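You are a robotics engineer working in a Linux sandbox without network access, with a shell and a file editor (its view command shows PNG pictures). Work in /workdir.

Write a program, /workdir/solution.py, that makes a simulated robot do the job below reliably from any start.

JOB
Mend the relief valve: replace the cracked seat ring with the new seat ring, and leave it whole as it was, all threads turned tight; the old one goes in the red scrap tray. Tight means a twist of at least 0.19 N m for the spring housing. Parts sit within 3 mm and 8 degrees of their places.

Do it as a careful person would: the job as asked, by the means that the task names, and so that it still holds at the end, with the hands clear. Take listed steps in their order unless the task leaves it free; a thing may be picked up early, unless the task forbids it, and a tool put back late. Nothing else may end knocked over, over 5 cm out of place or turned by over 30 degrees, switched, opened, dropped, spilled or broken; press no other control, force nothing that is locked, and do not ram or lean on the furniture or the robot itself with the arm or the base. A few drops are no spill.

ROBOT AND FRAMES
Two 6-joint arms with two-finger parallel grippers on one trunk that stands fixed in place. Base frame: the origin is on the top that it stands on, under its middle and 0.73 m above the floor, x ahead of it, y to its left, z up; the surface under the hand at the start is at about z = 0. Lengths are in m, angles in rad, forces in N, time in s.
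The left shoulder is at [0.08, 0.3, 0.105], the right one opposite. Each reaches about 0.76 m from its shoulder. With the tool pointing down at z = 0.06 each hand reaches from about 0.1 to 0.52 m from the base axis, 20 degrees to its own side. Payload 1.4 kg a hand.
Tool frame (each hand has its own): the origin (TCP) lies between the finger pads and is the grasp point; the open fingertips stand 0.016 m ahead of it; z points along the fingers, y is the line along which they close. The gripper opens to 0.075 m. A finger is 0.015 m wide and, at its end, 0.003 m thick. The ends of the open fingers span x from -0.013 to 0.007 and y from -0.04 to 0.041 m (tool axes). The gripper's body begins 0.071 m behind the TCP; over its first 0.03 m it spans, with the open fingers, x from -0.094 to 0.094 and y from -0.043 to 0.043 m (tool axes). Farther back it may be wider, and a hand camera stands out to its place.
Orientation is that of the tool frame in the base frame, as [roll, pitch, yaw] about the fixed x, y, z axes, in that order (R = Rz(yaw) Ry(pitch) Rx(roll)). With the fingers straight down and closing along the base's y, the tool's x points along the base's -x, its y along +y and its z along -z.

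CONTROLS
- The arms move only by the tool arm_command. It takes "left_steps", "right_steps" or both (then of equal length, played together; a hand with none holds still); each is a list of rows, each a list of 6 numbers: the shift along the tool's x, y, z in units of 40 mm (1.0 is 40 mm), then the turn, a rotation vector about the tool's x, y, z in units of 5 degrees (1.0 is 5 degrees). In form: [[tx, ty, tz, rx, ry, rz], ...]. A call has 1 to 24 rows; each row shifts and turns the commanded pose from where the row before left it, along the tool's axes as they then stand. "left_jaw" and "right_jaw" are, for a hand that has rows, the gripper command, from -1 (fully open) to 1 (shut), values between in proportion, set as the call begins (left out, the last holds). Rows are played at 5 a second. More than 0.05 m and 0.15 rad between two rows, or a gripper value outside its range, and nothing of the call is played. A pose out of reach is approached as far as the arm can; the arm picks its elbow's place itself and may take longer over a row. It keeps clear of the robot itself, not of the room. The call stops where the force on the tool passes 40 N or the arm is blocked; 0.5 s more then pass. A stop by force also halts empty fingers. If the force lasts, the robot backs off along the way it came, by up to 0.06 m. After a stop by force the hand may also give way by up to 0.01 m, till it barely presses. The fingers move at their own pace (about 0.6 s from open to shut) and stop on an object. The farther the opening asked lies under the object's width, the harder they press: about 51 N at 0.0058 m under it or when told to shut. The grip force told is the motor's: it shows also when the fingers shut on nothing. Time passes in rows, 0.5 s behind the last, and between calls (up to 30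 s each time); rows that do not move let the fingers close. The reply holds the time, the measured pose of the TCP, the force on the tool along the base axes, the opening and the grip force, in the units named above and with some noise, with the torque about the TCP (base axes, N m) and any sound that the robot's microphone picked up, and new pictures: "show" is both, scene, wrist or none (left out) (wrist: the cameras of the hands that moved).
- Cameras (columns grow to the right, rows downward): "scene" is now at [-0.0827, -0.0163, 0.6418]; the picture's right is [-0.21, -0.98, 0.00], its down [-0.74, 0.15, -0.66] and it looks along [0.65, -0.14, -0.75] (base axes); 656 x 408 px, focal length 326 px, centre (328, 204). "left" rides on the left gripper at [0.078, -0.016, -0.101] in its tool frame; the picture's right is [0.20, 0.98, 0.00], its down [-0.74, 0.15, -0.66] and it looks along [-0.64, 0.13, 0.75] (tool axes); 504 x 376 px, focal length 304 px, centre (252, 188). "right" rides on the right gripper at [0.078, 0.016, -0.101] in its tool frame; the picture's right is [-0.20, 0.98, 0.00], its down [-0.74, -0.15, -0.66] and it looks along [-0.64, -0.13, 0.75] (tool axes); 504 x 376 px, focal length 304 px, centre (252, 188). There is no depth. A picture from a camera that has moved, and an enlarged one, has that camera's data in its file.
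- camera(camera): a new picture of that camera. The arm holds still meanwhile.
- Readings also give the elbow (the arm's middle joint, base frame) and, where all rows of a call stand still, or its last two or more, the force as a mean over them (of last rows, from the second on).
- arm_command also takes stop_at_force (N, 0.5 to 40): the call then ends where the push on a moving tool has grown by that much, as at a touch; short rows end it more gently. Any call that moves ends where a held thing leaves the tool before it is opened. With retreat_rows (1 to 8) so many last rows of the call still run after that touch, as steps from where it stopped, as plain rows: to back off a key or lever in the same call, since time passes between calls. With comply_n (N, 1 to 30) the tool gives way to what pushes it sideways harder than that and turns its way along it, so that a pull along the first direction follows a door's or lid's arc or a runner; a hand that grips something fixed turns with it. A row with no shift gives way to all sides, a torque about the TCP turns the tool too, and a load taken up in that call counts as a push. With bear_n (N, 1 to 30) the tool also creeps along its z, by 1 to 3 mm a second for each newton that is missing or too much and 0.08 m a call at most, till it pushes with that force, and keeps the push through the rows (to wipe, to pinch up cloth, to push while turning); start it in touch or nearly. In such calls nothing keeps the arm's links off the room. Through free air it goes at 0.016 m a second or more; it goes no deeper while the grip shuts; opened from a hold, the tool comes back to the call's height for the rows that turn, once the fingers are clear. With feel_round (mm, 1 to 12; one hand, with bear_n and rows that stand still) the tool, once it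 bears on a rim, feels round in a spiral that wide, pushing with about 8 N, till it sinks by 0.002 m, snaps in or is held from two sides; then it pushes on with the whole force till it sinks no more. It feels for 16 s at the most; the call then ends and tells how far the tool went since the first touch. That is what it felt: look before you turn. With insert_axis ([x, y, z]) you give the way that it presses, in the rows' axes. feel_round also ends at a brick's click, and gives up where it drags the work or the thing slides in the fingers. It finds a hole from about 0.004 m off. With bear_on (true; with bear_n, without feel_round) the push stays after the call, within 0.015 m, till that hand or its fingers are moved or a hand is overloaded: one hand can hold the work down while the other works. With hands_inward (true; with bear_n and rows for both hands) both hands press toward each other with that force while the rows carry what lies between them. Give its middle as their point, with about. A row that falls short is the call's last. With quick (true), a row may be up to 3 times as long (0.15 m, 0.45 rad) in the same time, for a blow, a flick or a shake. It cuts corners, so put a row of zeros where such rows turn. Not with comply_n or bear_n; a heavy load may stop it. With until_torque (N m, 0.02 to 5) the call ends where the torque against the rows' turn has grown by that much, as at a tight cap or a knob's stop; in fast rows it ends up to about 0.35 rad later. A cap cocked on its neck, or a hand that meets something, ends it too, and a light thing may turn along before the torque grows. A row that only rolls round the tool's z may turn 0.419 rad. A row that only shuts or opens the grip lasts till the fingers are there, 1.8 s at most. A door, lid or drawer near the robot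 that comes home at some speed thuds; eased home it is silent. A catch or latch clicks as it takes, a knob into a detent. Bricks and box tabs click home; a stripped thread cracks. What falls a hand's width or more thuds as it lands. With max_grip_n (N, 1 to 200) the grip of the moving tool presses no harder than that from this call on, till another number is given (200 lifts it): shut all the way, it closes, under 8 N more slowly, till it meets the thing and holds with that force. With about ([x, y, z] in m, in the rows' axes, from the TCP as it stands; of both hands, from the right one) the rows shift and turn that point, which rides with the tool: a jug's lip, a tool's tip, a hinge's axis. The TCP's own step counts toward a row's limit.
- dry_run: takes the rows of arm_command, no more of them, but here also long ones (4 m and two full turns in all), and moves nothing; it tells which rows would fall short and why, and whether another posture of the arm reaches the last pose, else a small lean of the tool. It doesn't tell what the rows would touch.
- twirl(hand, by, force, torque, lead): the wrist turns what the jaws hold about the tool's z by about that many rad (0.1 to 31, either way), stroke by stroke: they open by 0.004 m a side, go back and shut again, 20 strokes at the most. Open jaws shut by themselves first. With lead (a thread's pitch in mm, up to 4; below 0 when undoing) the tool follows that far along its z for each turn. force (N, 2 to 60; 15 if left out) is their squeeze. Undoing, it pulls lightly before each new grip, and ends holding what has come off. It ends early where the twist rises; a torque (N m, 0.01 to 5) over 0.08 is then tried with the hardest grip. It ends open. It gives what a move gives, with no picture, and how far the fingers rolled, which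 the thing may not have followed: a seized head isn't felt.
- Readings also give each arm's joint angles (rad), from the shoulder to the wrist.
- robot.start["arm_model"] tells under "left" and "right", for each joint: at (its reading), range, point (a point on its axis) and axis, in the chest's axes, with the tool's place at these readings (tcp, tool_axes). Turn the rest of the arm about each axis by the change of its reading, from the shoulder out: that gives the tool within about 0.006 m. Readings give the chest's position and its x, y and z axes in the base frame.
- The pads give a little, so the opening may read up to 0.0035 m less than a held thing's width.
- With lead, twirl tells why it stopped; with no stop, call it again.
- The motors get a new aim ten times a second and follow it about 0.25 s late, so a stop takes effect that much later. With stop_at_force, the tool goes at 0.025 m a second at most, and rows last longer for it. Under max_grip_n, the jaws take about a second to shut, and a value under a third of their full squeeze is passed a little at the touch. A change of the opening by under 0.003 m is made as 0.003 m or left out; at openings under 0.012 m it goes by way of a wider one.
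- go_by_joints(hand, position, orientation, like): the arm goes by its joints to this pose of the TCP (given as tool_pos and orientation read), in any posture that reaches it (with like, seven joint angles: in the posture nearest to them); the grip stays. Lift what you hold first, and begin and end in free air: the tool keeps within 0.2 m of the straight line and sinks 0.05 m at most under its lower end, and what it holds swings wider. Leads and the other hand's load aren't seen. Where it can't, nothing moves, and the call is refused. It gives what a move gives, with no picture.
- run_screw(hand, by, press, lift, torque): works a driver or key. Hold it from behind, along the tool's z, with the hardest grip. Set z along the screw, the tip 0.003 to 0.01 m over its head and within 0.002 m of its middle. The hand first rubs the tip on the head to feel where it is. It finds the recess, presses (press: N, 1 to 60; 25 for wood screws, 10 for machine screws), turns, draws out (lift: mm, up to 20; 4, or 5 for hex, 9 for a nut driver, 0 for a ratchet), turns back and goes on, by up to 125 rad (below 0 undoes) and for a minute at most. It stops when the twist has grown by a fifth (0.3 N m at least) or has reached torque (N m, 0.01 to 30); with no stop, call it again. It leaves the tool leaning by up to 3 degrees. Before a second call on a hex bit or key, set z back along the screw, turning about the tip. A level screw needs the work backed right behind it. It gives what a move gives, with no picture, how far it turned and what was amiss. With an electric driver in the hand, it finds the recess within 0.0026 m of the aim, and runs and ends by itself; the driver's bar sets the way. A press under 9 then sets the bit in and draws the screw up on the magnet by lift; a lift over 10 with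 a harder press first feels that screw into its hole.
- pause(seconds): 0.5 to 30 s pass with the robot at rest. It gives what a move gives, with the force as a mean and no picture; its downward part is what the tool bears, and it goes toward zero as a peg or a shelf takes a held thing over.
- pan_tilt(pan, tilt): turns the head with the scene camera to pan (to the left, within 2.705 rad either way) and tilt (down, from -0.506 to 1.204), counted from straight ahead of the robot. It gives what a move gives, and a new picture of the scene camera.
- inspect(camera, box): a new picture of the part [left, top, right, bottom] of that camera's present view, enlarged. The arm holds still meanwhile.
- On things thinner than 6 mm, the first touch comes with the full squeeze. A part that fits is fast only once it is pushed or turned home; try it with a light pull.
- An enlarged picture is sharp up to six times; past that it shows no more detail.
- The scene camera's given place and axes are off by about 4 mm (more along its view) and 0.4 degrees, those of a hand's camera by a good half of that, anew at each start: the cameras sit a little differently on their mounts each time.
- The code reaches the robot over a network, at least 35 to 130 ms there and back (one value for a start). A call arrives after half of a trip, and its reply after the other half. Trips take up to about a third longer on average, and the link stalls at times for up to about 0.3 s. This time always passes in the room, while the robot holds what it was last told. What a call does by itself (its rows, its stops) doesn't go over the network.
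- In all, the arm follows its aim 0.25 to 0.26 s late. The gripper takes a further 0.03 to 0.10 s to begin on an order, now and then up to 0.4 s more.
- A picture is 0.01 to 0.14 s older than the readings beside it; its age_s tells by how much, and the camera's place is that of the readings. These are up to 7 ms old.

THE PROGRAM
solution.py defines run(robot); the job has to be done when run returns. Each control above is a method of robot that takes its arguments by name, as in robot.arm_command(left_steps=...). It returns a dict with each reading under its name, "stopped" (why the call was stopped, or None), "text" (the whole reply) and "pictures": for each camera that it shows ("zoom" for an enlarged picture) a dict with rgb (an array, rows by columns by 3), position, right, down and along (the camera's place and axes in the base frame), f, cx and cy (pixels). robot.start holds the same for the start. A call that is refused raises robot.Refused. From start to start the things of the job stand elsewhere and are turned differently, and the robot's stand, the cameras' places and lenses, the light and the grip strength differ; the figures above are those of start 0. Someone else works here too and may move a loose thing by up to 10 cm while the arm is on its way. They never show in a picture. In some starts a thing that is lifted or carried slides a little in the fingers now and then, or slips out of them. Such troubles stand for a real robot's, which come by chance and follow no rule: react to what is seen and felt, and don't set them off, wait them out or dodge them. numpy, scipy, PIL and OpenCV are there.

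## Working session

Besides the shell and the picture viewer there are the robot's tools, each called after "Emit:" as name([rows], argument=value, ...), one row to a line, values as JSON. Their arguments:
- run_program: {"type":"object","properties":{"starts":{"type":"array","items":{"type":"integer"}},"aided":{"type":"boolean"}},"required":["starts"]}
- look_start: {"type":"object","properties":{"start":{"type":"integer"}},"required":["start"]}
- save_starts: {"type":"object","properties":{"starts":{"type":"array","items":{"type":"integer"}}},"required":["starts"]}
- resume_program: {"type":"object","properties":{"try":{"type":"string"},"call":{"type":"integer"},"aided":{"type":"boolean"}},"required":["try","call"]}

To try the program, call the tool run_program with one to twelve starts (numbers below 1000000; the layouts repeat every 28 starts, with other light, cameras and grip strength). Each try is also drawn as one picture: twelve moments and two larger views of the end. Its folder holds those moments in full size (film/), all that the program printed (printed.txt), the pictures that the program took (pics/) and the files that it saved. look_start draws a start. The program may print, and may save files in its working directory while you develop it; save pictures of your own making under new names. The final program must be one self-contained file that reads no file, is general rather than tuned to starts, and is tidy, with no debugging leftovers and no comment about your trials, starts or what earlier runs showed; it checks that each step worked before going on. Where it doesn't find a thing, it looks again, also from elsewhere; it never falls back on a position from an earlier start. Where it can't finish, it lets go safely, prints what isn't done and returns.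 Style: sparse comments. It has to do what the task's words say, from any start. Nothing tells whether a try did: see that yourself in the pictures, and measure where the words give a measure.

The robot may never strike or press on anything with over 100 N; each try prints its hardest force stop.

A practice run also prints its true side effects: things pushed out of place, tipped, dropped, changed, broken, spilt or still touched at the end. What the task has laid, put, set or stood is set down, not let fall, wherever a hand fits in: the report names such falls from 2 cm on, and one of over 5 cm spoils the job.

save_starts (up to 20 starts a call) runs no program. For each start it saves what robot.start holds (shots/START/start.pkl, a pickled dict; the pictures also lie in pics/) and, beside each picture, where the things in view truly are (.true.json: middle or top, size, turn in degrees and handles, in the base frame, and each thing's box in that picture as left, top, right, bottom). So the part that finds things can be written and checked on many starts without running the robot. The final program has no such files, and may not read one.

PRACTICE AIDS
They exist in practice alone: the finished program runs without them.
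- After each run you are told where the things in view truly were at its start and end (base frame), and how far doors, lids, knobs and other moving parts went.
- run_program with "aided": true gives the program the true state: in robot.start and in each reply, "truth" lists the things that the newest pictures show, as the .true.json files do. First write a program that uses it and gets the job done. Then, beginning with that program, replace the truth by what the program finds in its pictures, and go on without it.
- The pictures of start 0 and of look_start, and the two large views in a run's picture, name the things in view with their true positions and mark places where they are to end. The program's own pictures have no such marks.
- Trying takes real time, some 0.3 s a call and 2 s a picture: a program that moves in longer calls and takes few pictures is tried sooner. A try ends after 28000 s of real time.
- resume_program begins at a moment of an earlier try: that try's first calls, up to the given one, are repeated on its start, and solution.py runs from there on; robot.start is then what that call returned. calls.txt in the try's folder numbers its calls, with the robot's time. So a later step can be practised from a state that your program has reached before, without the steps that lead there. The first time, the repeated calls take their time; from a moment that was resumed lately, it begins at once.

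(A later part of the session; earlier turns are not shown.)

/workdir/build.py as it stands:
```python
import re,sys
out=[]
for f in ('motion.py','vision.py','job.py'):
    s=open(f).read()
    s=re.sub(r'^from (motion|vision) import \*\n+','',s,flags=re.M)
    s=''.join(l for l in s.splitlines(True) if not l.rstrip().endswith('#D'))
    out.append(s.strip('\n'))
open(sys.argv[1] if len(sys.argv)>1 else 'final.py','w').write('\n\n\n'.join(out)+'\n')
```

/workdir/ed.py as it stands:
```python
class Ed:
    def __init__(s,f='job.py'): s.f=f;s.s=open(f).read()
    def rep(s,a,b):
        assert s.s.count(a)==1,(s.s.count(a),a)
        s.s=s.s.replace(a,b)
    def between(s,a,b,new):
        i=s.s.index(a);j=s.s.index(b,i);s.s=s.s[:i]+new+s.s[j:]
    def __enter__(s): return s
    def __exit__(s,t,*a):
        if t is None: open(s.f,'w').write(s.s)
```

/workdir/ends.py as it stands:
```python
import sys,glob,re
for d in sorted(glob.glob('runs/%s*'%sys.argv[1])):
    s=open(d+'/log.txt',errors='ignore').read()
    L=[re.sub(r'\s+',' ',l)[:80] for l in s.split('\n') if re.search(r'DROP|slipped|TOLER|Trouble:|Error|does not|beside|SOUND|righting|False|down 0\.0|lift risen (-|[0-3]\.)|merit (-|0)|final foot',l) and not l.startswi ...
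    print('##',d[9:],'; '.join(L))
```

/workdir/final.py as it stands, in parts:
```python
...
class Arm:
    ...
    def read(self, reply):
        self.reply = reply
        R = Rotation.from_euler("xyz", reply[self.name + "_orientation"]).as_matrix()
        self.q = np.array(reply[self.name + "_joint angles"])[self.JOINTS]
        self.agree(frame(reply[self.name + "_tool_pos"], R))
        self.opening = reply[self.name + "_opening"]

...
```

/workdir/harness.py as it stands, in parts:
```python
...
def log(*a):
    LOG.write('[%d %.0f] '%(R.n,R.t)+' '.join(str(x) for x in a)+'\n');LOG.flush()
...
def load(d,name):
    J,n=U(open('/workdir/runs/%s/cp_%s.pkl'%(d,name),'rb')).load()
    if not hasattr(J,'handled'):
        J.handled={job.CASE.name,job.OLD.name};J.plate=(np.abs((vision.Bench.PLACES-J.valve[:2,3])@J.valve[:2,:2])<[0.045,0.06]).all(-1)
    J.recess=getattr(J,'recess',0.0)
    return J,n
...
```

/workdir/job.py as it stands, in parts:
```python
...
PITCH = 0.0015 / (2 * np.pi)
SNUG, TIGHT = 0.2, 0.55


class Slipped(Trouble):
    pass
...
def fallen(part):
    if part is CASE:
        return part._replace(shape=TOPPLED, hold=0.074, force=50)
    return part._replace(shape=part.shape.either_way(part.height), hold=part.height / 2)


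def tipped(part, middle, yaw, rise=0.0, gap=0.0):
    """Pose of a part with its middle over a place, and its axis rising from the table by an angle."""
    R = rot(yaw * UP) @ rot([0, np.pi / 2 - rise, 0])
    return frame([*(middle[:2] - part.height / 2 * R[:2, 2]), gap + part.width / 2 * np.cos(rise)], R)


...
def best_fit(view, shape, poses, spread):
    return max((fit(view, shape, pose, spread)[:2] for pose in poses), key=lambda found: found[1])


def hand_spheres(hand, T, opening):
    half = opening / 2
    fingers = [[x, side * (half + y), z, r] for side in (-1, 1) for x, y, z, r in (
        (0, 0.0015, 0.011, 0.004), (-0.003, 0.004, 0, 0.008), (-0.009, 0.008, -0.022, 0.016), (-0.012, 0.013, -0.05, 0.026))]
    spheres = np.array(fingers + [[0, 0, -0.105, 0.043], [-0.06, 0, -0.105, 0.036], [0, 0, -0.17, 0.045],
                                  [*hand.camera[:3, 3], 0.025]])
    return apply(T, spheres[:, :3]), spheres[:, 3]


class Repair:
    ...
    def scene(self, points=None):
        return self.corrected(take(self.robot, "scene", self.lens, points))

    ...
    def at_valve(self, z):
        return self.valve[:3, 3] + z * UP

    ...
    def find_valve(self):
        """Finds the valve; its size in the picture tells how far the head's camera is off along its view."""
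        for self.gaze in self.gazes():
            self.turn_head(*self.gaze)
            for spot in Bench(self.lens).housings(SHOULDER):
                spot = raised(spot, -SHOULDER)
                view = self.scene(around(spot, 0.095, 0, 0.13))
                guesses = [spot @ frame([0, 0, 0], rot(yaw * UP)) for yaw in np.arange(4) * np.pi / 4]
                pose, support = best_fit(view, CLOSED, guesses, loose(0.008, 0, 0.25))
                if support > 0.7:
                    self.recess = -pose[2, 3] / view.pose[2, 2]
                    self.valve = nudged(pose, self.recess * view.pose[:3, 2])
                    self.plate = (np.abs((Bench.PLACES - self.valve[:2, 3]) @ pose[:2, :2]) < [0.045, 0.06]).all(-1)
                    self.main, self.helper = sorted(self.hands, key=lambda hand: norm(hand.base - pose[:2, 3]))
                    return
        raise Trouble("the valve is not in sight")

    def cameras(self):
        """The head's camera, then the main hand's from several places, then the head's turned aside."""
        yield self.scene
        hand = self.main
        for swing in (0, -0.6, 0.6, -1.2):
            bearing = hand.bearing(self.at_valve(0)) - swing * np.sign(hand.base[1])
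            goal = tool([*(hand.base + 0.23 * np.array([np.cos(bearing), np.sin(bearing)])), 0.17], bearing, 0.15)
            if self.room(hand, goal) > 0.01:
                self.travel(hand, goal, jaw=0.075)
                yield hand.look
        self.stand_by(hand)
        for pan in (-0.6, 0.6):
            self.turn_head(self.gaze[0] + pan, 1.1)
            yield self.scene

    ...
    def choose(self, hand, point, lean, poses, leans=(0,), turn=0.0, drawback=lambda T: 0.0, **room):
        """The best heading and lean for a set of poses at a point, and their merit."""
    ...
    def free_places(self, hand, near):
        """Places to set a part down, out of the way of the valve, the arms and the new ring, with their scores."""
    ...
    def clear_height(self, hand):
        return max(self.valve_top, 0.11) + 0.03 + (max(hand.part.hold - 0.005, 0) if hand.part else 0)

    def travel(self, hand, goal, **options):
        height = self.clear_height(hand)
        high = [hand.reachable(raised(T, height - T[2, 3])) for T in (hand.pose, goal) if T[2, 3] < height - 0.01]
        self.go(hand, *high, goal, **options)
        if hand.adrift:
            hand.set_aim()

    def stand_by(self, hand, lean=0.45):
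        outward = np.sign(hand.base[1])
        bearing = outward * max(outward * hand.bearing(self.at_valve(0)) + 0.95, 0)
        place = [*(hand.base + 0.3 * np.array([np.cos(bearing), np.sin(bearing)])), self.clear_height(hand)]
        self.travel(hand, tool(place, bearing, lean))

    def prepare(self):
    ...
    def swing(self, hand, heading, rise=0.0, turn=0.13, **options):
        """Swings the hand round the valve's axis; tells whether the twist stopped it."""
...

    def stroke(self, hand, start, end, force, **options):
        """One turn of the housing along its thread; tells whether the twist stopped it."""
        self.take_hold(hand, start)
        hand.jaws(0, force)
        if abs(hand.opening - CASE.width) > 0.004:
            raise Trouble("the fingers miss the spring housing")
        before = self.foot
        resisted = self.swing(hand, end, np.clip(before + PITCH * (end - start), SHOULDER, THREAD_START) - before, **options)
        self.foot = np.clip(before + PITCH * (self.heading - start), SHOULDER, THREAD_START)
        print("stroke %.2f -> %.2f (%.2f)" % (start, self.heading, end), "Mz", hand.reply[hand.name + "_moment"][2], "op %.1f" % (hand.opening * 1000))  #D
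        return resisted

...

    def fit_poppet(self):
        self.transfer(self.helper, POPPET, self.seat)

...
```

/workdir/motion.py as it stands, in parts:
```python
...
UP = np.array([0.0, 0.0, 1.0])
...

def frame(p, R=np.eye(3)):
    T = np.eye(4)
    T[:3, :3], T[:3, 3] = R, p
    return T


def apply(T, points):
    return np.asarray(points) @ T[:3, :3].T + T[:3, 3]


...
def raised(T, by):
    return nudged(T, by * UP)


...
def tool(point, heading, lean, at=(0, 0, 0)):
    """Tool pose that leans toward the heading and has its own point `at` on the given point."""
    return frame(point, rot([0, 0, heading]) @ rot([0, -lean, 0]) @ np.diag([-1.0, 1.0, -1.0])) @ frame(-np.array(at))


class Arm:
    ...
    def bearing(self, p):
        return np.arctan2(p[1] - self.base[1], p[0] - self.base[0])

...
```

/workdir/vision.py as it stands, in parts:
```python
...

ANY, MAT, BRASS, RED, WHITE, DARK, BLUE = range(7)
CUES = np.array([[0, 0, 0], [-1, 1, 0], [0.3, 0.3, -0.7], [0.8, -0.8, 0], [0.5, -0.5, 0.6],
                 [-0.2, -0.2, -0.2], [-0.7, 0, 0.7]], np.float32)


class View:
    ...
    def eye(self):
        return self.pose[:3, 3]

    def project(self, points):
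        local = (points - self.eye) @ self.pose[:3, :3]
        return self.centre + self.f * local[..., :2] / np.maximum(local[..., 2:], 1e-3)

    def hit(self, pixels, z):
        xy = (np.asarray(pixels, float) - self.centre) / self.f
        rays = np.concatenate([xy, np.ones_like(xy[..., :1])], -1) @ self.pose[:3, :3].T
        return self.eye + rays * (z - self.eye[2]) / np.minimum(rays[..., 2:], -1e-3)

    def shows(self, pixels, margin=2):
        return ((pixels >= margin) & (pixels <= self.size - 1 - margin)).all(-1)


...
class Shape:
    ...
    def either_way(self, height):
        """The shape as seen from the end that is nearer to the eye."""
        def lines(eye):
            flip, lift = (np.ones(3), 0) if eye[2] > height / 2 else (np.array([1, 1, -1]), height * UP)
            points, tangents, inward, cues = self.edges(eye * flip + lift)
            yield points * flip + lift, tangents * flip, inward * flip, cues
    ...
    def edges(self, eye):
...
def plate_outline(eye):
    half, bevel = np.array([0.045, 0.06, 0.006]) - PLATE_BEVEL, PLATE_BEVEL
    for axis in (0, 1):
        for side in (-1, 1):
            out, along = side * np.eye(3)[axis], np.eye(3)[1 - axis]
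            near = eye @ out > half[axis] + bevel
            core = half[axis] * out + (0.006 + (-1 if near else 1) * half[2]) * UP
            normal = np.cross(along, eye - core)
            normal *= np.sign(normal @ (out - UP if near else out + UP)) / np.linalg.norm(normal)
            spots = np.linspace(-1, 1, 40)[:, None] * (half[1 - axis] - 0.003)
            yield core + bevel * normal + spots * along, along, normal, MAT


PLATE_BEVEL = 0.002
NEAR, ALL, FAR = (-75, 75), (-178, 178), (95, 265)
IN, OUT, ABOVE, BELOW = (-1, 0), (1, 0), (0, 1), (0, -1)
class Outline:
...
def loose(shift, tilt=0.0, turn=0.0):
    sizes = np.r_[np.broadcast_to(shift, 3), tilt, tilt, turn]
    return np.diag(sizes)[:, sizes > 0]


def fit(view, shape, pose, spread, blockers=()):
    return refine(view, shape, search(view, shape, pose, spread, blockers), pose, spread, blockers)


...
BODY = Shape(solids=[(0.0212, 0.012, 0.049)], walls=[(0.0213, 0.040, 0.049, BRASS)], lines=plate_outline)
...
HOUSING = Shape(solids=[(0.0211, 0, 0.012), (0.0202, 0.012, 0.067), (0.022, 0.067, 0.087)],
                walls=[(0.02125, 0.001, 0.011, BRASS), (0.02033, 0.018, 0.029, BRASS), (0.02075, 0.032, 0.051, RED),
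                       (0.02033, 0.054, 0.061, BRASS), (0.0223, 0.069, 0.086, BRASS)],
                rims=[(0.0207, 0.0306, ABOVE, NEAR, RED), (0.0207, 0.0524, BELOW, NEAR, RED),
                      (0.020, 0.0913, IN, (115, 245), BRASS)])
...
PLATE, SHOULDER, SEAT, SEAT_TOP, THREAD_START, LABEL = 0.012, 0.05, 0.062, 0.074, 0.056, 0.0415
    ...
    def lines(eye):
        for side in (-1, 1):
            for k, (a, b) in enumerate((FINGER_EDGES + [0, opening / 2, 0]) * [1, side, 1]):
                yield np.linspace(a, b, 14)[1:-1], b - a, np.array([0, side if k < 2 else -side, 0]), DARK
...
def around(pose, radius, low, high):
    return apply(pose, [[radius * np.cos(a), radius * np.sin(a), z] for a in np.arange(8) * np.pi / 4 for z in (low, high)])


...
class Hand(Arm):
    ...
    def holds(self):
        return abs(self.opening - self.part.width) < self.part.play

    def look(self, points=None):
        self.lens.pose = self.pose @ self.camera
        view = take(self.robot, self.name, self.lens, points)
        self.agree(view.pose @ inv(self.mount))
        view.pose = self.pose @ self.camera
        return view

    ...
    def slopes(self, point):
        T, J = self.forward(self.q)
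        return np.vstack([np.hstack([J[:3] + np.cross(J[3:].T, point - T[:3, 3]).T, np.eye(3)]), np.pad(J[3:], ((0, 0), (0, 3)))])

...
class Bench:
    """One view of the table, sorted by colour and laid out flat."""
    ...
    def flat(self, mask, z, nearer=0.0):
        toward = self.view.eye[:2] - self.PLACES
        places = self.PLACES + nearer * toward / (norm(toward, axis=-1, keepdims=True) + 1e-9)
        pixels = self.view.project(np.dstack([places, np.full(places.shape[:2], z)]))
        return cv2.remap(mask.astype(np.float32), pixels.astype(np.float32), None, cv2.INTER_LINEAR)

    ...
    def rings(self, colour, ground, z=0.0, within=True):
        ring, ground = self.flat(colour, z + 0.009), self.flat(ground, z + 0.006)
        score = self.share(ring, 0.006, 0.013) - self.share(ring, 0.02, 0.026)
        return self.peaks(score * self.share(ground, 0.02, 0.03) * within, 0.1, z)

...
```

Emit:
run_program(starts=[314,316,203,1011])

```text
start 314: the program ran to its end; ended at 579 s after 345 calls; force stops 0; side effects: none; picture: runs/062_start314/film.png
truly, at the start (base frame, m): new seat ring middle [0.227, 0.238, 0.006], turned -133.0 degrees; spring housing middle [0.33, 0.18, 0.097], turned -90.0 degrees; scrap top [0.343, -0.117, 0.004], turned -64.0 degrees; ear defenders middle [0.42, -0.31, 0.041], turned -78.0 degrees; small parts board middle [0.34, 0.4, 0.015], turned -90.0 degrees; red scrap tray middle [0.343, -0.117, 0.018], turned -64.0 degrees; relief valve leaflet middle [0.592, 0.071, 0.133], turned -99.0 degrees; hex key set middle [0.54, 0.6, 0.014], turned -80.0 degrees; spring clamp middle [0.369, 0.7, 0.012], turned -20.0 degrees
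truly, at the end (base frame, m): valve poppet middle [0.33, 0.18, 0.101], turned -89.0 degrees; spring plate middle [0.33, 0.18, 0.086], turned -89.0 degrees; spring housing middle [0.33, 0.18, 0.097], turned -90.0 degrees; cracked seat ring middle [0.346, -0.116, 0.01], turned -119.0 degrees; scrap top [0.341, -0.119, 0.004], turned -64.0 degrees; ear defenders middle [0.42, -0.31, 0.041], turned -78.0 degrees; small parts board middle [0.34, 0.4, 0.015], turned -90.0 degrees; red scrap tray middle [0.341, -0.119, 0.018], turned -64.0 degrees; hex key set middle [0.54, 0.6, 0.014], turned -80.0 degrees; spring clamp middle [0.369, 0.7, 0.012], turned -20.0 degrees; relief valve leaflet middle [0.592, 0.071, 0.133], turned -99.0 degrees

start 316: the program ran to its end; ended at 588 s after 317 calls; force stops 0; side effects: none; picture: runs/062_start316/film.png
truly, at the start (base frame, m): new seat ring middle [0.424, 0.066, 0.006], turned 86.0 degrees; spring housing middle [0.33, -0.02, 0.097], turned -90.0 degrees; scrap top [0.373, -0.186, 0.004], turned 0.0 degrees; small parts board middle [0.34, 0.2, 0.015], turned -90.0 degrees; red scrap tray middle [0.373, -0.186, 0.018], turned 0.0 degrees; hex key set middle [0.54, 0.4, 0.014], turned -80.0 degrees; spring clamp middle [0.369, 0.5, 0.012], turned -20.0 degrees; ear defenders middle [0.42, -0.51, 0.041], turned -78.0 degrees; relief valve leaflet middle [0.573, 0.107, 0.133], turned -90.0 degrees; air silencer middle [0.35, 0.705, 0.044], turned -90.0 degrees; wheel valve middle [0.261, 0.713, 0.045], turned -98.0 degrees
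truly, at the end (base frame, m): spring housing middle [0.33, -0.02, 0.097], turned -92.0 degrees; cracked seat ring middle [0.374, -0.186, 0.01], turned -117.0 degrees; scrap top [0.373, -0.186, 0.004], turned 0.0 degrees; small parts board middle [0.34, 0.2, 0.015], turned -90.0 degrees; red scrap tray middle [0.373, -0.186, 0.018], turned 0.0 degrees; ear defenders middle [0.42, -0.51, 0.041], turned -78.0 degrees; spring clamp middle [0.369, 0.5, 0.012], turned -20.0 degrees; hex key set middle [0.54, 0.4, 0.014], turned -80.0 degrees; relief valve leaflet middle [0.573, 0.107, 0.133], turned -90.0 degrees

start 203: the program ran to its end; ended at 582 s after 343 calls; force stops 0; side effects: none; picture: runs/062_start203/film.png
truly, at the start (base frame, m): new seat ring middle [0.325, -0.016, 0.006], turned 150.0 degrees; spring housing middle [0.33, 0.18, 0.097], turned -90.0 degrees; scrap top [0.283, -0.127, 0.004], turned -95.0 degrees; ear defenders middle [0.42, -0.31, 0.041], turned -78.0 degrees; small parts board middle [0.34, 0.4, 0.015], turned -90.0 degrees; red scrap tray middle [0.283, -0.127, 0.018], turned -95.0 degrees; relief valve leaflet middle [0.581, 0.047, 0.133], turned -80.0 degrees; hex key set middle [0.54, 0.6, 0.014], turned -80.0 degrees; spring clamp middle [0.369, 0.7, 0.012], turned -20.0 degrees
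truly, at the end (base frame, m): spring housing middle [0.33, 0.18, 0.097], turned -90.0 degrees; cracked seat ring middle [0.281, -0.124, 0.01], turned -131.0 degrees; scrap top [0.283, -0.127, 0.004], turned -95.0 degrees; ear defenders middle [0.42, -0.31, 0.041], turned -78.0 degrees; small parts board middle [0.34, 0.4, 0.015], turned -90.0 degrees; red scrap tray middle [0.283, -0.127, 0.018], turned -95.0 degrees; spring clamp middle [0.369, 0.7, 0.012], turned -20.0 degrees; hex key set middle [0.54, 0.6, 0.014], turned -80.0 degrees; relief valve leaflet middle [0.581, 0.047, 0.133], turned -80.0 degrees

start 1011: the program ran to its end; ended at 577 s after 331 calls; force stops 0; side effects: none; picture: runs/062_start1011/film.png
truly, at the start (base frame, m): new seat ring middle [0.262, 0.027, 0.006], turned 68.0 degrees; spring housing middle [0.33, 0.18, 0.097], turned -90.0 degrees; scrap top [0.372, -0.132, 0.004], turned -67.0 degrees; ear defenders middle [0.42, -0.31, 0.041], turned -78.0 degrees; small parts board middle [0.34, 0.4, 0.015], turned -90.0 degrees; red scrap tray middle [0.372, -0.132, 0.018], turned -67.0 degrees; relief valve leaflet middle [0.604, 0.085, 0.133], turned -85.0 degrees; hex key set middle [0.54, 0.6, 0.014], turned -80.0 degrees; spring clamp middle [0.369, 0.7, 0.012], turned -20.0 degrees
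truly, at the end (base frame, m): valve poppet middle [0.33, 0.18, 0.101], turned -88.0 degrees; spring plate middle [0.33, 0.18, 0.086], turned -88.0 degrees; spring housing middle [0.33, 0.18, 0.097], turned -90.0 degrees; cracked seat ring middle [0.378, -0.132, 0.01], turned -132.0 degrees; scrap top [0.373, -0.133, 0.004], turned -67.0 degrees; ear defenders middle [0.42, -0.31, 0.041], turned -78.0 degrees; small parts board middle [0.34, 0.4, 0.015], turned -90.0 degrees; red scrap tray middle [0.373, -0.133, 0.018], turned -67.0 degrees; spring clamp middle [0.369, 0.7, 0.012], turned -20.0 degrees; hex key set middle [0.54, 0.6, 0.014], turned -80.0 degrees
```

```bash
cd /workdir && python ends.py 062; python build.py final.py; wc final.py; python -m pyflakes final.py 2>&1 | head; awk 'length>120{print FILENAME":"FNR": "length}' final.py | tr '\n' ' '; python - <<'E'
import ast,re,collections
s=open('final.py').read();t=ast.parse(s)
names=collections.Counter(re.findall(r'[A-Za-z_]\w*',s))
for n in ast.walk(t):
    if isinstance(n,(ast.FunctionDef,ast.ClassDef)) and names[n.name]<2: print('unused def',n.name)
    if isinstance(n,ast.FunctionDef):
        st={x.id for x in ast.walk(n) if isinstance(x,ast.Name) and isinstance(x.ctx,ast.Store)}|{a.arg for a in n.args.args}
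        ld={x.id for x in ast.walk(n) if isinstance(x,ast.Name) and isinstance(x.ctx,ast.Load)}
        if st-ld-{'_','self'}: print('unused local',n.name,st-ld-{'_','self'})
for n in t.body:
    if isinstance(n,ast.Assign):
        for x in ast.walk(n.targets[0]):
            if isinstance(x,ast.Name) and names[x.id]<2: print('unused const',x.id)
st={x.attr for x in ast.walk(t) if isinstance(x,ast.Attribute) and isinstance(x.ctx,ast.Store)}
ld={x.attr for x in ast.walk(t) if isinstance(x,ast.Attribute) and isinstance(x.ctx,ast.Load)}
print('unread attrs',st-ld)
for n in ast.walk(t):
    if isinstance(n,(ast.Import,ast.ImportFrom)):
        for a in n.names:
            if names[a.asname or a.name]<2: print('unused import',a.name)
E
```

```text
## start1011 [189 312] down 0.0 [ 0.6 -0.36 -0.57]; [205 328] down 0.0 [0. 0.44 0.34]; [248 370] down 0.0 [ 1.16 -0.63 -5.43]; [254 374] down 0.0 [-0.07 0.04 -5.71]; [263 378] down 0.0 [-0.08 -0.02 -1.66]; [331 577] final foot 50.2
## start203 [189 312] down 0.0 [ 0.24 0.2 -0.49]; [221 338] down 0.0 [-0.57 1.06 0.41]; [264 379] down 0.0 [-1.13 -1.86 -6.05]; [270 383] down 0.0 [-1.24 1.49 -4.8 ]; [276 386] down 0.0 [-0.02 0.08 -1.75]; [343 582] final foot 49.6
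## start314 [197 313] down 0.0 [-0.03 0.26 -0.23]; [213 329] down 0.0 [-0.1 0.47 0.27]; [263 374] down 0.0 [-0.59 1.35 -6.91]; [269 378] down 0.0 [-0.2 0.69 -5.63]; [278 382] down 0.0 [-0.13 1.08 -2.42]; [345 579] final foot 50.2
## start316 [148 285] choose [0.42 0.06 0. ] swing -1.20 lean 0.45 merit 0.7; [176 312] down 0.0 [-0.13 0.12 -0.22]; [198 333] down 0.0 [-0.12 -0.86 0.47]; [244 378] down 0.0 [-0.44 0.6 -4.82]; [250 382] down 0.0 [-0.12 0.2 -4.91]; [260 388] down 0.0 [-0.13 0.15 -1.77]; [317 588] final foot 49.8
 1518  8555 74331 final.py
python3.13: No module named pyflakes
final.py:233: 121 final.py:408: 123 final.py:491: 124 final.py:558: 130 final.py:565: 124 final.py:587: 123 final.py:689: 124 final.py:700: 125 final.py:780: 125 final.py:796: 135 final.py:809: 122 final.py:839: 131 final.py:860: 122 final.py:1003: 122 final.py:1063: 131 final.py:1074: 135 final.py:1075: 134 final.py:1078: 124 final.py:1157: 136 final.py:1204: 126 final.py:1271: 125 final.py:1329: 123 final.py:1367: 121 unused def hit
unused local lines {'eye'}
unused const BLUE
unread attrs {'black', 'brown'}
```

```bash
cd /workdir && awk 'length>120 && !/#D$/{print FILENAME":"FNR": "$0}' motion.py vision.py job.py
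```

```text
motion.py:233:         spiral = 0.003 * np.minimum(0.3 + shares, 1) * np.array([np.cos(6 * np.pi * shares), np.sin(6 * np.pi * shares)])
vision.py:169:         spots = np.arange(-7, 8) + np.clip(0.5 * (after - before) / np.maximum(2 * peak - before - after, 1e-6), -0.5, 0.5)
vision.py:252:     return apply(pose, [[radius * np.cos(a), radius * np.sin(a), z] for a in np.arange(8) * np.pi / 4 for z in (low, high)])
vision.py:319:         return np.vstack([np.hstack([J[:3] + np.cross(J[3:].T, point - T[:3, 3]).T, np.eye(3)]), np.pad(J[3:], ((0, 0), (0, 3)))])
vision.py:326:         seen, support, knowledge = fit(view, shape, pose, np.linalg.cholesky(G @ doubt @ G.T), [*self.fingers(), *blockers])
vision.py:348:         tone = np.log(rgb / (np.median(rgb[green], 0) if green.mean() > 0.01 else rgb.mean() * np.array([0.9, 1.1, 0.92])))
job.py:42:     pixels = np.clip(view.project(around(pose, 0.01, part.patch - 0.002, part.patch + 0.002)), 0, view.size - 1).astype(int)
job.py:53:         (0, 0.0015, 0.011, 0.004), (-0.003, 0.004, 0, 0.008), (-0.009, 0.008, -0.022, 0.016), (-0.012, 0.013, -0.05, 0.026))]
job.py:133:         on_plate, on_table = ([spot for spot in spots if not valve(apply(spot, [0.009 * UP]), bench.view.eye)] for spots in (
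job.py:149:                 pose, support = best_fit(view, fallen(part).shape, guesses, loose(part.width * np.array([0.18, 0.18, 0.11]), 0.1, 0.2))
job.py:162:         free[self.plate] = (bench.flat(bench.brass, PLATE)[self.plate] < 0.5) & (part is not None and pose[2, 3] == PLATE)
job.py:192:             slid, better, _ = fit(view, part.shape, raised(pose, -0.008), axes * [0.005, 0.001, 0.007, 0.01, 0.15, 0.01], blockers)
job.py:215:         cells = np.clip((centres[:, :2] - Bench.CORNER) / Bench.CELL, 0, np.array(Bench.PLACES.shape[:2]) - 1).astype(int)
job.py:360:             if hand.holds() and risen > 0.004 and norm(slid[:3]) < 0.003 + 0.1 * hand.part.hold and norm(slid[3:]) < 0.15:
job.py:420:         heading, lean, _ = self.choose(hand, pose[:3, 3], lean, poses, leans, turn, unseen, opening=part.opening, skip=[part.name])
job.py:431:                 for (spot, score), turn in product(self.free_places(hand, middle if rise else self.at_valve(0)), np.arange(-8, 9) / 3):
job.py:432:                     askew = abs(np.arccos(np.cos(yaw + turn - hand.bearing(spot))) - 2.3) + 4 * abs(norm(spot[:2] - hand.base) - 0.33)
job.py:435:             way = [tipped(part, middle + s * (spot - middle), yaw + s * turn, s * rise, 0.04) for s in np.linspace(0, 1, 9)]
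job.py:515:         seen, support = best_fit(self.scene(around(self.valve, 0.05, 0.03, 0.19)), HOUSING, guesses, loose([0.002, 0.002, 0.004], 0.04))
job.py:563:         """Lowers the held part's foot to a point of the valve's axis; where it catches, the next aim is to the other side."""
job.py:631:         resisted = self.swing(hand, end, np.clip(before + PITCH * (end - start), SHOULDER, THREAD_START) - before, **options)
job.py:690:         self.parked, support, _ = fit(hand.look(around(place, 0.04, 0, 0.1)), HOUSING, place, loose(0.003), hand.fingers())
job.py:731:         for foot, gap, within in ((0.124, 0.016, 0.0018), (0.076, 0.017, 0.0012), (THREAD_START + 0.001, 0.013, 0.0009)):
```

```bash
cd /workdir && python - <<'E'
from ed import Ed
with Ed('motion.py') as e:
    e.rep("""        spiral = 0.003 * np.minimum(0.3 + shares, 1) * np.array([np.cos(6 * np.pi * shares), np.sin(6 * np.pi * shares)])
""","""        spiral = 0.003 * np.minimum(0.3 + shares, 1) * toward(6 * np.pi * shares)
""")
    e.rep("""def frame(p, R=np.eye(3)):""","""def toward(bearing):
    return np.array([np.cos(bearing), np.sin(bearing)])


def frame(p, R=np.eye(3)):""")
with Ed('vision.py') as e:
    e.rep("""ANY, MAT, BRASS, RED, WHITE, DARK, BLUE = range(7)
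CUES = np.array([[0, 0, 0], [-1, 1, 0], [0.3, 0.3, -0.7], [0.8, -0.8, 0], [0.5, -0.5, 0.6],
                 [-0.2, -0.2, -0.2], [-0.7, 0, 0.7]], np.float32)
""","""# How the colour changes where an edge is crossed inward
ANY, MAT, BRASS, RED, WHITE, DARK = range(6)
CUES = np.array([[0, 0, 0], [-1, 1, 0], [0.3, 0.3, -0.7], [0.8, -0.8, 0], [0.5, -0.5, 0.6], [-0.2] * 3], np.float32)
""")
    e.between("    def hit(self, pixels, z):","    def shows(self","")
    e.rep("""        spots = np.arange(-7, 8) + np.clip(0.5 * (after - before) / np.maximum(2 * peak - before - after, 1e-6), -0.5, 0.5)
""","""        vertex = 0.5 * (after - before) / np.maximum(2 * peak - before - after, 1e-6)
        spots = np.arange(-7, 8) + np.clip(vertex, -0.5, 0.5)
""")
    e.rep("""[[radius * np.cos(a), radius * np.sin(a), z] for a in np.arange(8) * np.pi / 4 for z in (low, high)]""","""[[*radius * toward(angle), z] for angle in np.arange(8) * np.pi / 4 for z in (low, high)]""")
    e.rep("""        return np.vstack([np.hstack([J[:3] + np.cross(J[3:].T, point - T[:3, 3]).T, np.eye(3)]), np.pad(J[3:], ((0, 0), (0, 3)))])
""","""        return np.block([[J[:3] + np.cross(J[3:].T, point - T[:3, 3]).T, np.eye(3)], [J[3:], np.zeros((3, 3))]])
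""")
    e.rep("""        seen, support, knowledge = fit(view, shape, pose, np.linalg.cholesky(G @ doubt @ G.T), [*self.fingers(), *blockers])
""","""        spread = np.linalg.cholesky(G @ doubt @ G.T)
        seen, support, knowledge = fit(view, shape, pose, spread, [*self.fingers(), *blockers])
""")
    e.rep("""        tone = np.log(rgb / (np.median(rgb[green], 0) if green.mean() > 0.01 else rgb.mean() * np.array([0.9, 1.1, 0.92])))
""","""        mat = np.median(rgb[green], 0) if green.mean() > 0.01 else rgb.mean() * np.array([0.9, 1.1, 0.92])
        tone = np.log(rgb / mat)
""")
    e.rep("""        toward = self.view.eye[:2] - self.PLACES
        places = self.PLACES + nearer * toward / (norm(toward, axis=-1, keepdims=True) + 1e-9)
""","""        to_eye = self.view.eye[:2] - self.PLACES
        places = self.PLACES + nearer * to_eye / (norm(to_eye, axis=-1, keepdims=True) + 1e-9)
""")
    e.rep("""    def lines(eye):
        for side in (-1, 1):
            for k, (a, b)""","""    def lines(_):
        for side in (-1, 1):
            for k, (a, b)""")
    e.rep("""    half, bevel = np.array([0.045, 0.06, 0.006]) - PLATE_BEVEL, PLATE_BEVEL
""","""    bevel = 0.002
    half = PLATE_HALF - bevel
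""")
    e.rep("""PLATE_BEVEL = 0.002
""","""PLATE_HALF = np.array([0.045, 0.06, 0.006])
""")
with Ed('job.py') as e:
    e.rep("""    pixels = np.clip(view.project(around(pose, 0.01, part.patch - 0.002, part.patch + 0.002)), 0, view.size - 1).astype(int)
""","""    patch = around(pose, 0.01, part.patch - 0.002, part.patch + 0.002)
    pixels = np.clip(view.project(patch), 0, view.size - 1).astype(int)
""")
    e.rep("""    half = opening / 2
    fingers = [[x, side * (half + y), z, r] for side in (-1, 1) for x, y, z, r in (
        (0, 0.0015, 0.011, 0.004), (-0.003, 0.004, 0, 0.008), (-0.009, 0.008, -0.022, 0.016), (-0.012, 0.013, -0.05, 0.026))]
    spheres = np.array(fingers + [[0, 0, -0.105, 0.043], [-0.06, 0, -0.105, 0.036], [0, 0, -0.17, 0.045],
                                  [*hand.camera[:3, 3], 0.025]])
""","""    finger = np.array([[0, 1.5, 11, 4], [-3, 4, 0, 8], [-9, 8, -22, 16], [-12, 13, -50, 26]]) / 1000
    finger[:, 1] += opening / 2
    body = np.array([[0, 0, -105, 43], [-60, 0, -105, 36], [0, 0, -170, 45]]) / 1000
    spheres = np.vstack([finger * [1, -1, 1, 1], finger, body, [*hand.camera[:3, 3], 0.025]])
""")
    e.rep("""        on_plate, on_table = ([spot for spot in spots if not valve(apply(spot, [0.009 * UP]), bench.view.eye)] for spots in (
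            bench.rings(colour, ~colour, PLATE, self.plate), bench.rings(colour, bench.mat)))
""","""        on_plate, on_table = ([spot for spot in spots if not valve(apply(spot, [0.009 * UP]), bench.view.eye)]
                              for spots in (bench.rings(colour, ~colour, PLATE, self.plate),
                                            bench.rings(colour, bench.mat)))
""")
    e.rep("""                pose, support = best_fit(view, fallen(part).shape, guesses, loose(part.width * np.array([0.18, 0.18, 0.11]), 0.1, 0.2))
""","""                spread = loose(part.width * np.array([0.18, 0.18, 0.11]), 0.1, 0.2)
                pose, support = best_fit(view, fallen(part).shape, guesses, spread)
""")
    e.rep("""        free[self.plate] = (bench.flat(bench.brass, PLATE)[self.plate] < 0.5) & (part is not None and pose[2, 3] == PLATE)
""","""        on_plate = part is not None and pose[2, 3] == PLATE
        free[self.plate] = (bench.flat(bench.brass, PLATE)[self.plate] < 0.5) & on_plate
""")
    e.rep("""            slid, better, _ = fit(view, part.shape, raised(pose, -0.008), axes * [0.005, 0.001, 0.007, 0.01, 0.15, 0.01], blockers)
""","""            spread = axes * [0.005, 0.001, 0.007, 0.01, 0.15, 0.01]
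            slid, better, _ = fit(view, part.shape, raised(pose, -0.008), spread, blockers)
""")
    e.rep("""        cells = np.clip((centres[:, :2] - Bench.CORNER) / Bench.CELL, 0, np.array(Bench.PLACES.shape[:2]) - 1).astype(int)
""","""        cells = np.clip((centres[:, :2] - Bench.CORNER) / Bench.CELL, 0, np.array(self.plate.shape) - 1).astype(int)
""")
    e.rep("""            if hand.holds() and risen > 0.004 and norm(slid[:3]) < 0.003 + 0.1 * hand.part.hold and norm(slid[3:]) < 0.15:
""","""            steady = norm(slid[:3]) < 0.003 + 0.1 * hand.part.hold and norm(slid[3:]) < 0.15
            if hand.holds() and risen > 0.004 and steady:
""")
    e.rep("""        heading, lean, _ = self.choose(hand, pose[:3, 3], lean, poses, leans, turn, unseen, opening=part.opening, skip=[part.name])
""","""        heading, lean, _ = self.choose(hand, pose[:3, 3], lean, poses, leans, turn, unseen,
                                       opening=part.opening, skip=[part.name])
""")
    e.rep("""                for (spot, score), turn in product(self.free_places(hand, middle if rise else self.at_valve(0)), np.arange(-8, 9) / 3):
                    askew = abs(np.arccos(np.cos(yaw + turn - hand.bearing(spot))) - 2.3) + 4 * abs(norm(spot[:2] - hand.base) - 0.33)
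                    options.append((0.1 * abs(turn) - 40 * score + (0 if rise else askew), hand, goal, spot, turn))
""","""                places = self.free_places(hand, middle if rise else self.at_valve(0))
                for (spot, score), turn in product(places, np.arange(-8, 9) / 3):
                    askew = abs(np.arccos(np.cos(yaw + turn - hand.bearing(spot))) - 2.3)
                    awkward = 0 if rise else askew + 4 * abs(norm(spot[:2] - hand.base) - 0.33)
                    options.append((0.1 * abs(turn) - 40 * score + awkward, hand, goal, spot, turn))
""")
    e.rep("""            way = [tipped(part, middle + s * (spot - middle), yaw + s * turn, s * rise, 0.04) for s in np.linspace(0, 1, 9)]
""","""            way = [tipped(part, middle + share * (spot - middle), yaw + share * turn, share * rise, 0.04)
                   for share in np.linspace(0, 1, 9)]
""")
    e.rep("""        seen, support = best_fit(self.scene(around(self.valve, 0.05, 0.03, 0.19)), HOUSING, guesses, loose([0.002, 0.002, 0.004], 0.04))
""","""        view = self.scene(around(self.valve, 0.05, 0.03, 0.19))
        seen, support = best_fit(view, HOUSING, guesses, loose([0.002, 0.002, 0.004], 0.04))
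""")
    e.rep('''"""Lowers the held part's foot to a point of the valve's axis; where it catches, the next aim is to the other side."""''','''"""Lowers the held part's foot to a point of the valve's axis; where it catches, aims to the other side."""''')
    e.rep("""        before = self.foot
        resisted = self.swing(hand, end, np.clip(before + PITCH * (end - start), SHOULDER, THREAD_START) - before, **options)
        self.foot = np.clip(before + PITCH * (self.heading - start), SHOULDER, THREAD_START)
""","""        resisted = self.swing(hand, end, self.foot_after(end - start) - self.foot, **options)
        self.foot = self.foot_after(self.heading - start)
""")
    e.rep("""    def stroke(self, hand,""","""    def foot_after(self, turn):
        return np.clip(self.foot + PITCH * turn, SHOULDER, THREAD_START)

    def stroke(self, hand,""")
    e.rep("""        self.parked, support, _ = fit(hand.look(around(place, 0.04, 0, 0.1)), HOUSING, place, loose(0.003), hand.fingers())
""","""        view = hand.look(around(place, 0.04, 0, 0.1))
        self.parked, support, _ = fit(view, HOUSING, place, loose(0.003), hand.fingers())
""")
    e.rep("""        for foot, gap, within in ((0.124, 0.016, 0.0018), (0.076, 0.017, 0.0012), (THREAD_START + 0.001, 0.013, 0.0009)):
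""","""        for foot, gap, within in HOUSING_STAGES:
""")
    e.rep("""SNUG, TIGHT = 0.2, 0.55
""","""SNUG, TIGHT = 0.2, 0.55
# Down over the poppet's tip, its disc and the thread: the foot's height, the drop to it and how true the aim has to be
HOUSING_STAGES = (0.124, 0.016, 0.0018), (0.076, 0.017, 0.0012), (THREAD_START + 0.001, 0.013, 0.0009)
""")
    e.rep("""goal = tool([*(hand.base + 0.23 * np.array([np.cos(bearing), np.sin(bearing)])), 0.17], bearing, 0.15)""","""goal = tool([*hand.base + 0.23 * toward(bearing), 0.17], bearing, 0.15)""")
    e.rep("""        place = [*(hand.base + 0.3 * np.array([np.cos(bearing), np.sin(bearing)])), self.clear_height(hand)]
        self.travel(hand, tool(place, bearing, lean))
""","""        self.travel(hand, tool([*hand.base + 0.3 * toward(bearing), self.clear_height(hand)], bearing, lean))
""")
    e.rep("""                    self.plate = (np.abs((Bench.PLACES - self.valve[:2, 3]) @ pose[:2, :2]) < [0.045, 0.06]).all(-1)
""","""                    self.plate = (np.abs((Bench.PLACES - self.valve[:2, 3]) @ pose[:2, :2]) < PLATE_HALF[:2]).all(-1)
""")
E
awk 'length>120 && !/#D$/{print FILENAME":"FNR": "$0}' motion.py vision.py job.py; python - <<'E'
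import sys,importlib.util,numpy as np,pickle
sys.path.insert(0,'/workdir')
import harness,job,vision
J,_=harness.load('062_start316','fit_poppet')
src=open('final.py').read();old={};exec(src,old)
h=J.main;T=h.pose
print(np.abs(job.hand_spheres(h,T,0.05)[0]-old['hand_spheres'](h,T,0.05)[0]).max(),np.abs(job.hand_spheres(h,T,0.05)[1]-old['hand_spheres'](h,T,0.05)[1]).max())
print(np.abs(h.slopes(np.ones(3))-old['Hand'].slopes(h,np.ones(3))).max(),np.abs(vision.around(T,.1,0,1)-old['around'](T,.1,0,1)).max())
print(np.abs(vision.BODY.edges(np.array([.2,.1,.4]))[0]-old['BODY'].edges(np.array([.2,.1,.4]))[0]).max())
E
python build.py solution.py; python -c "import solution"
```

```text
0.0 0.0
0.0 0.0
0.0
```

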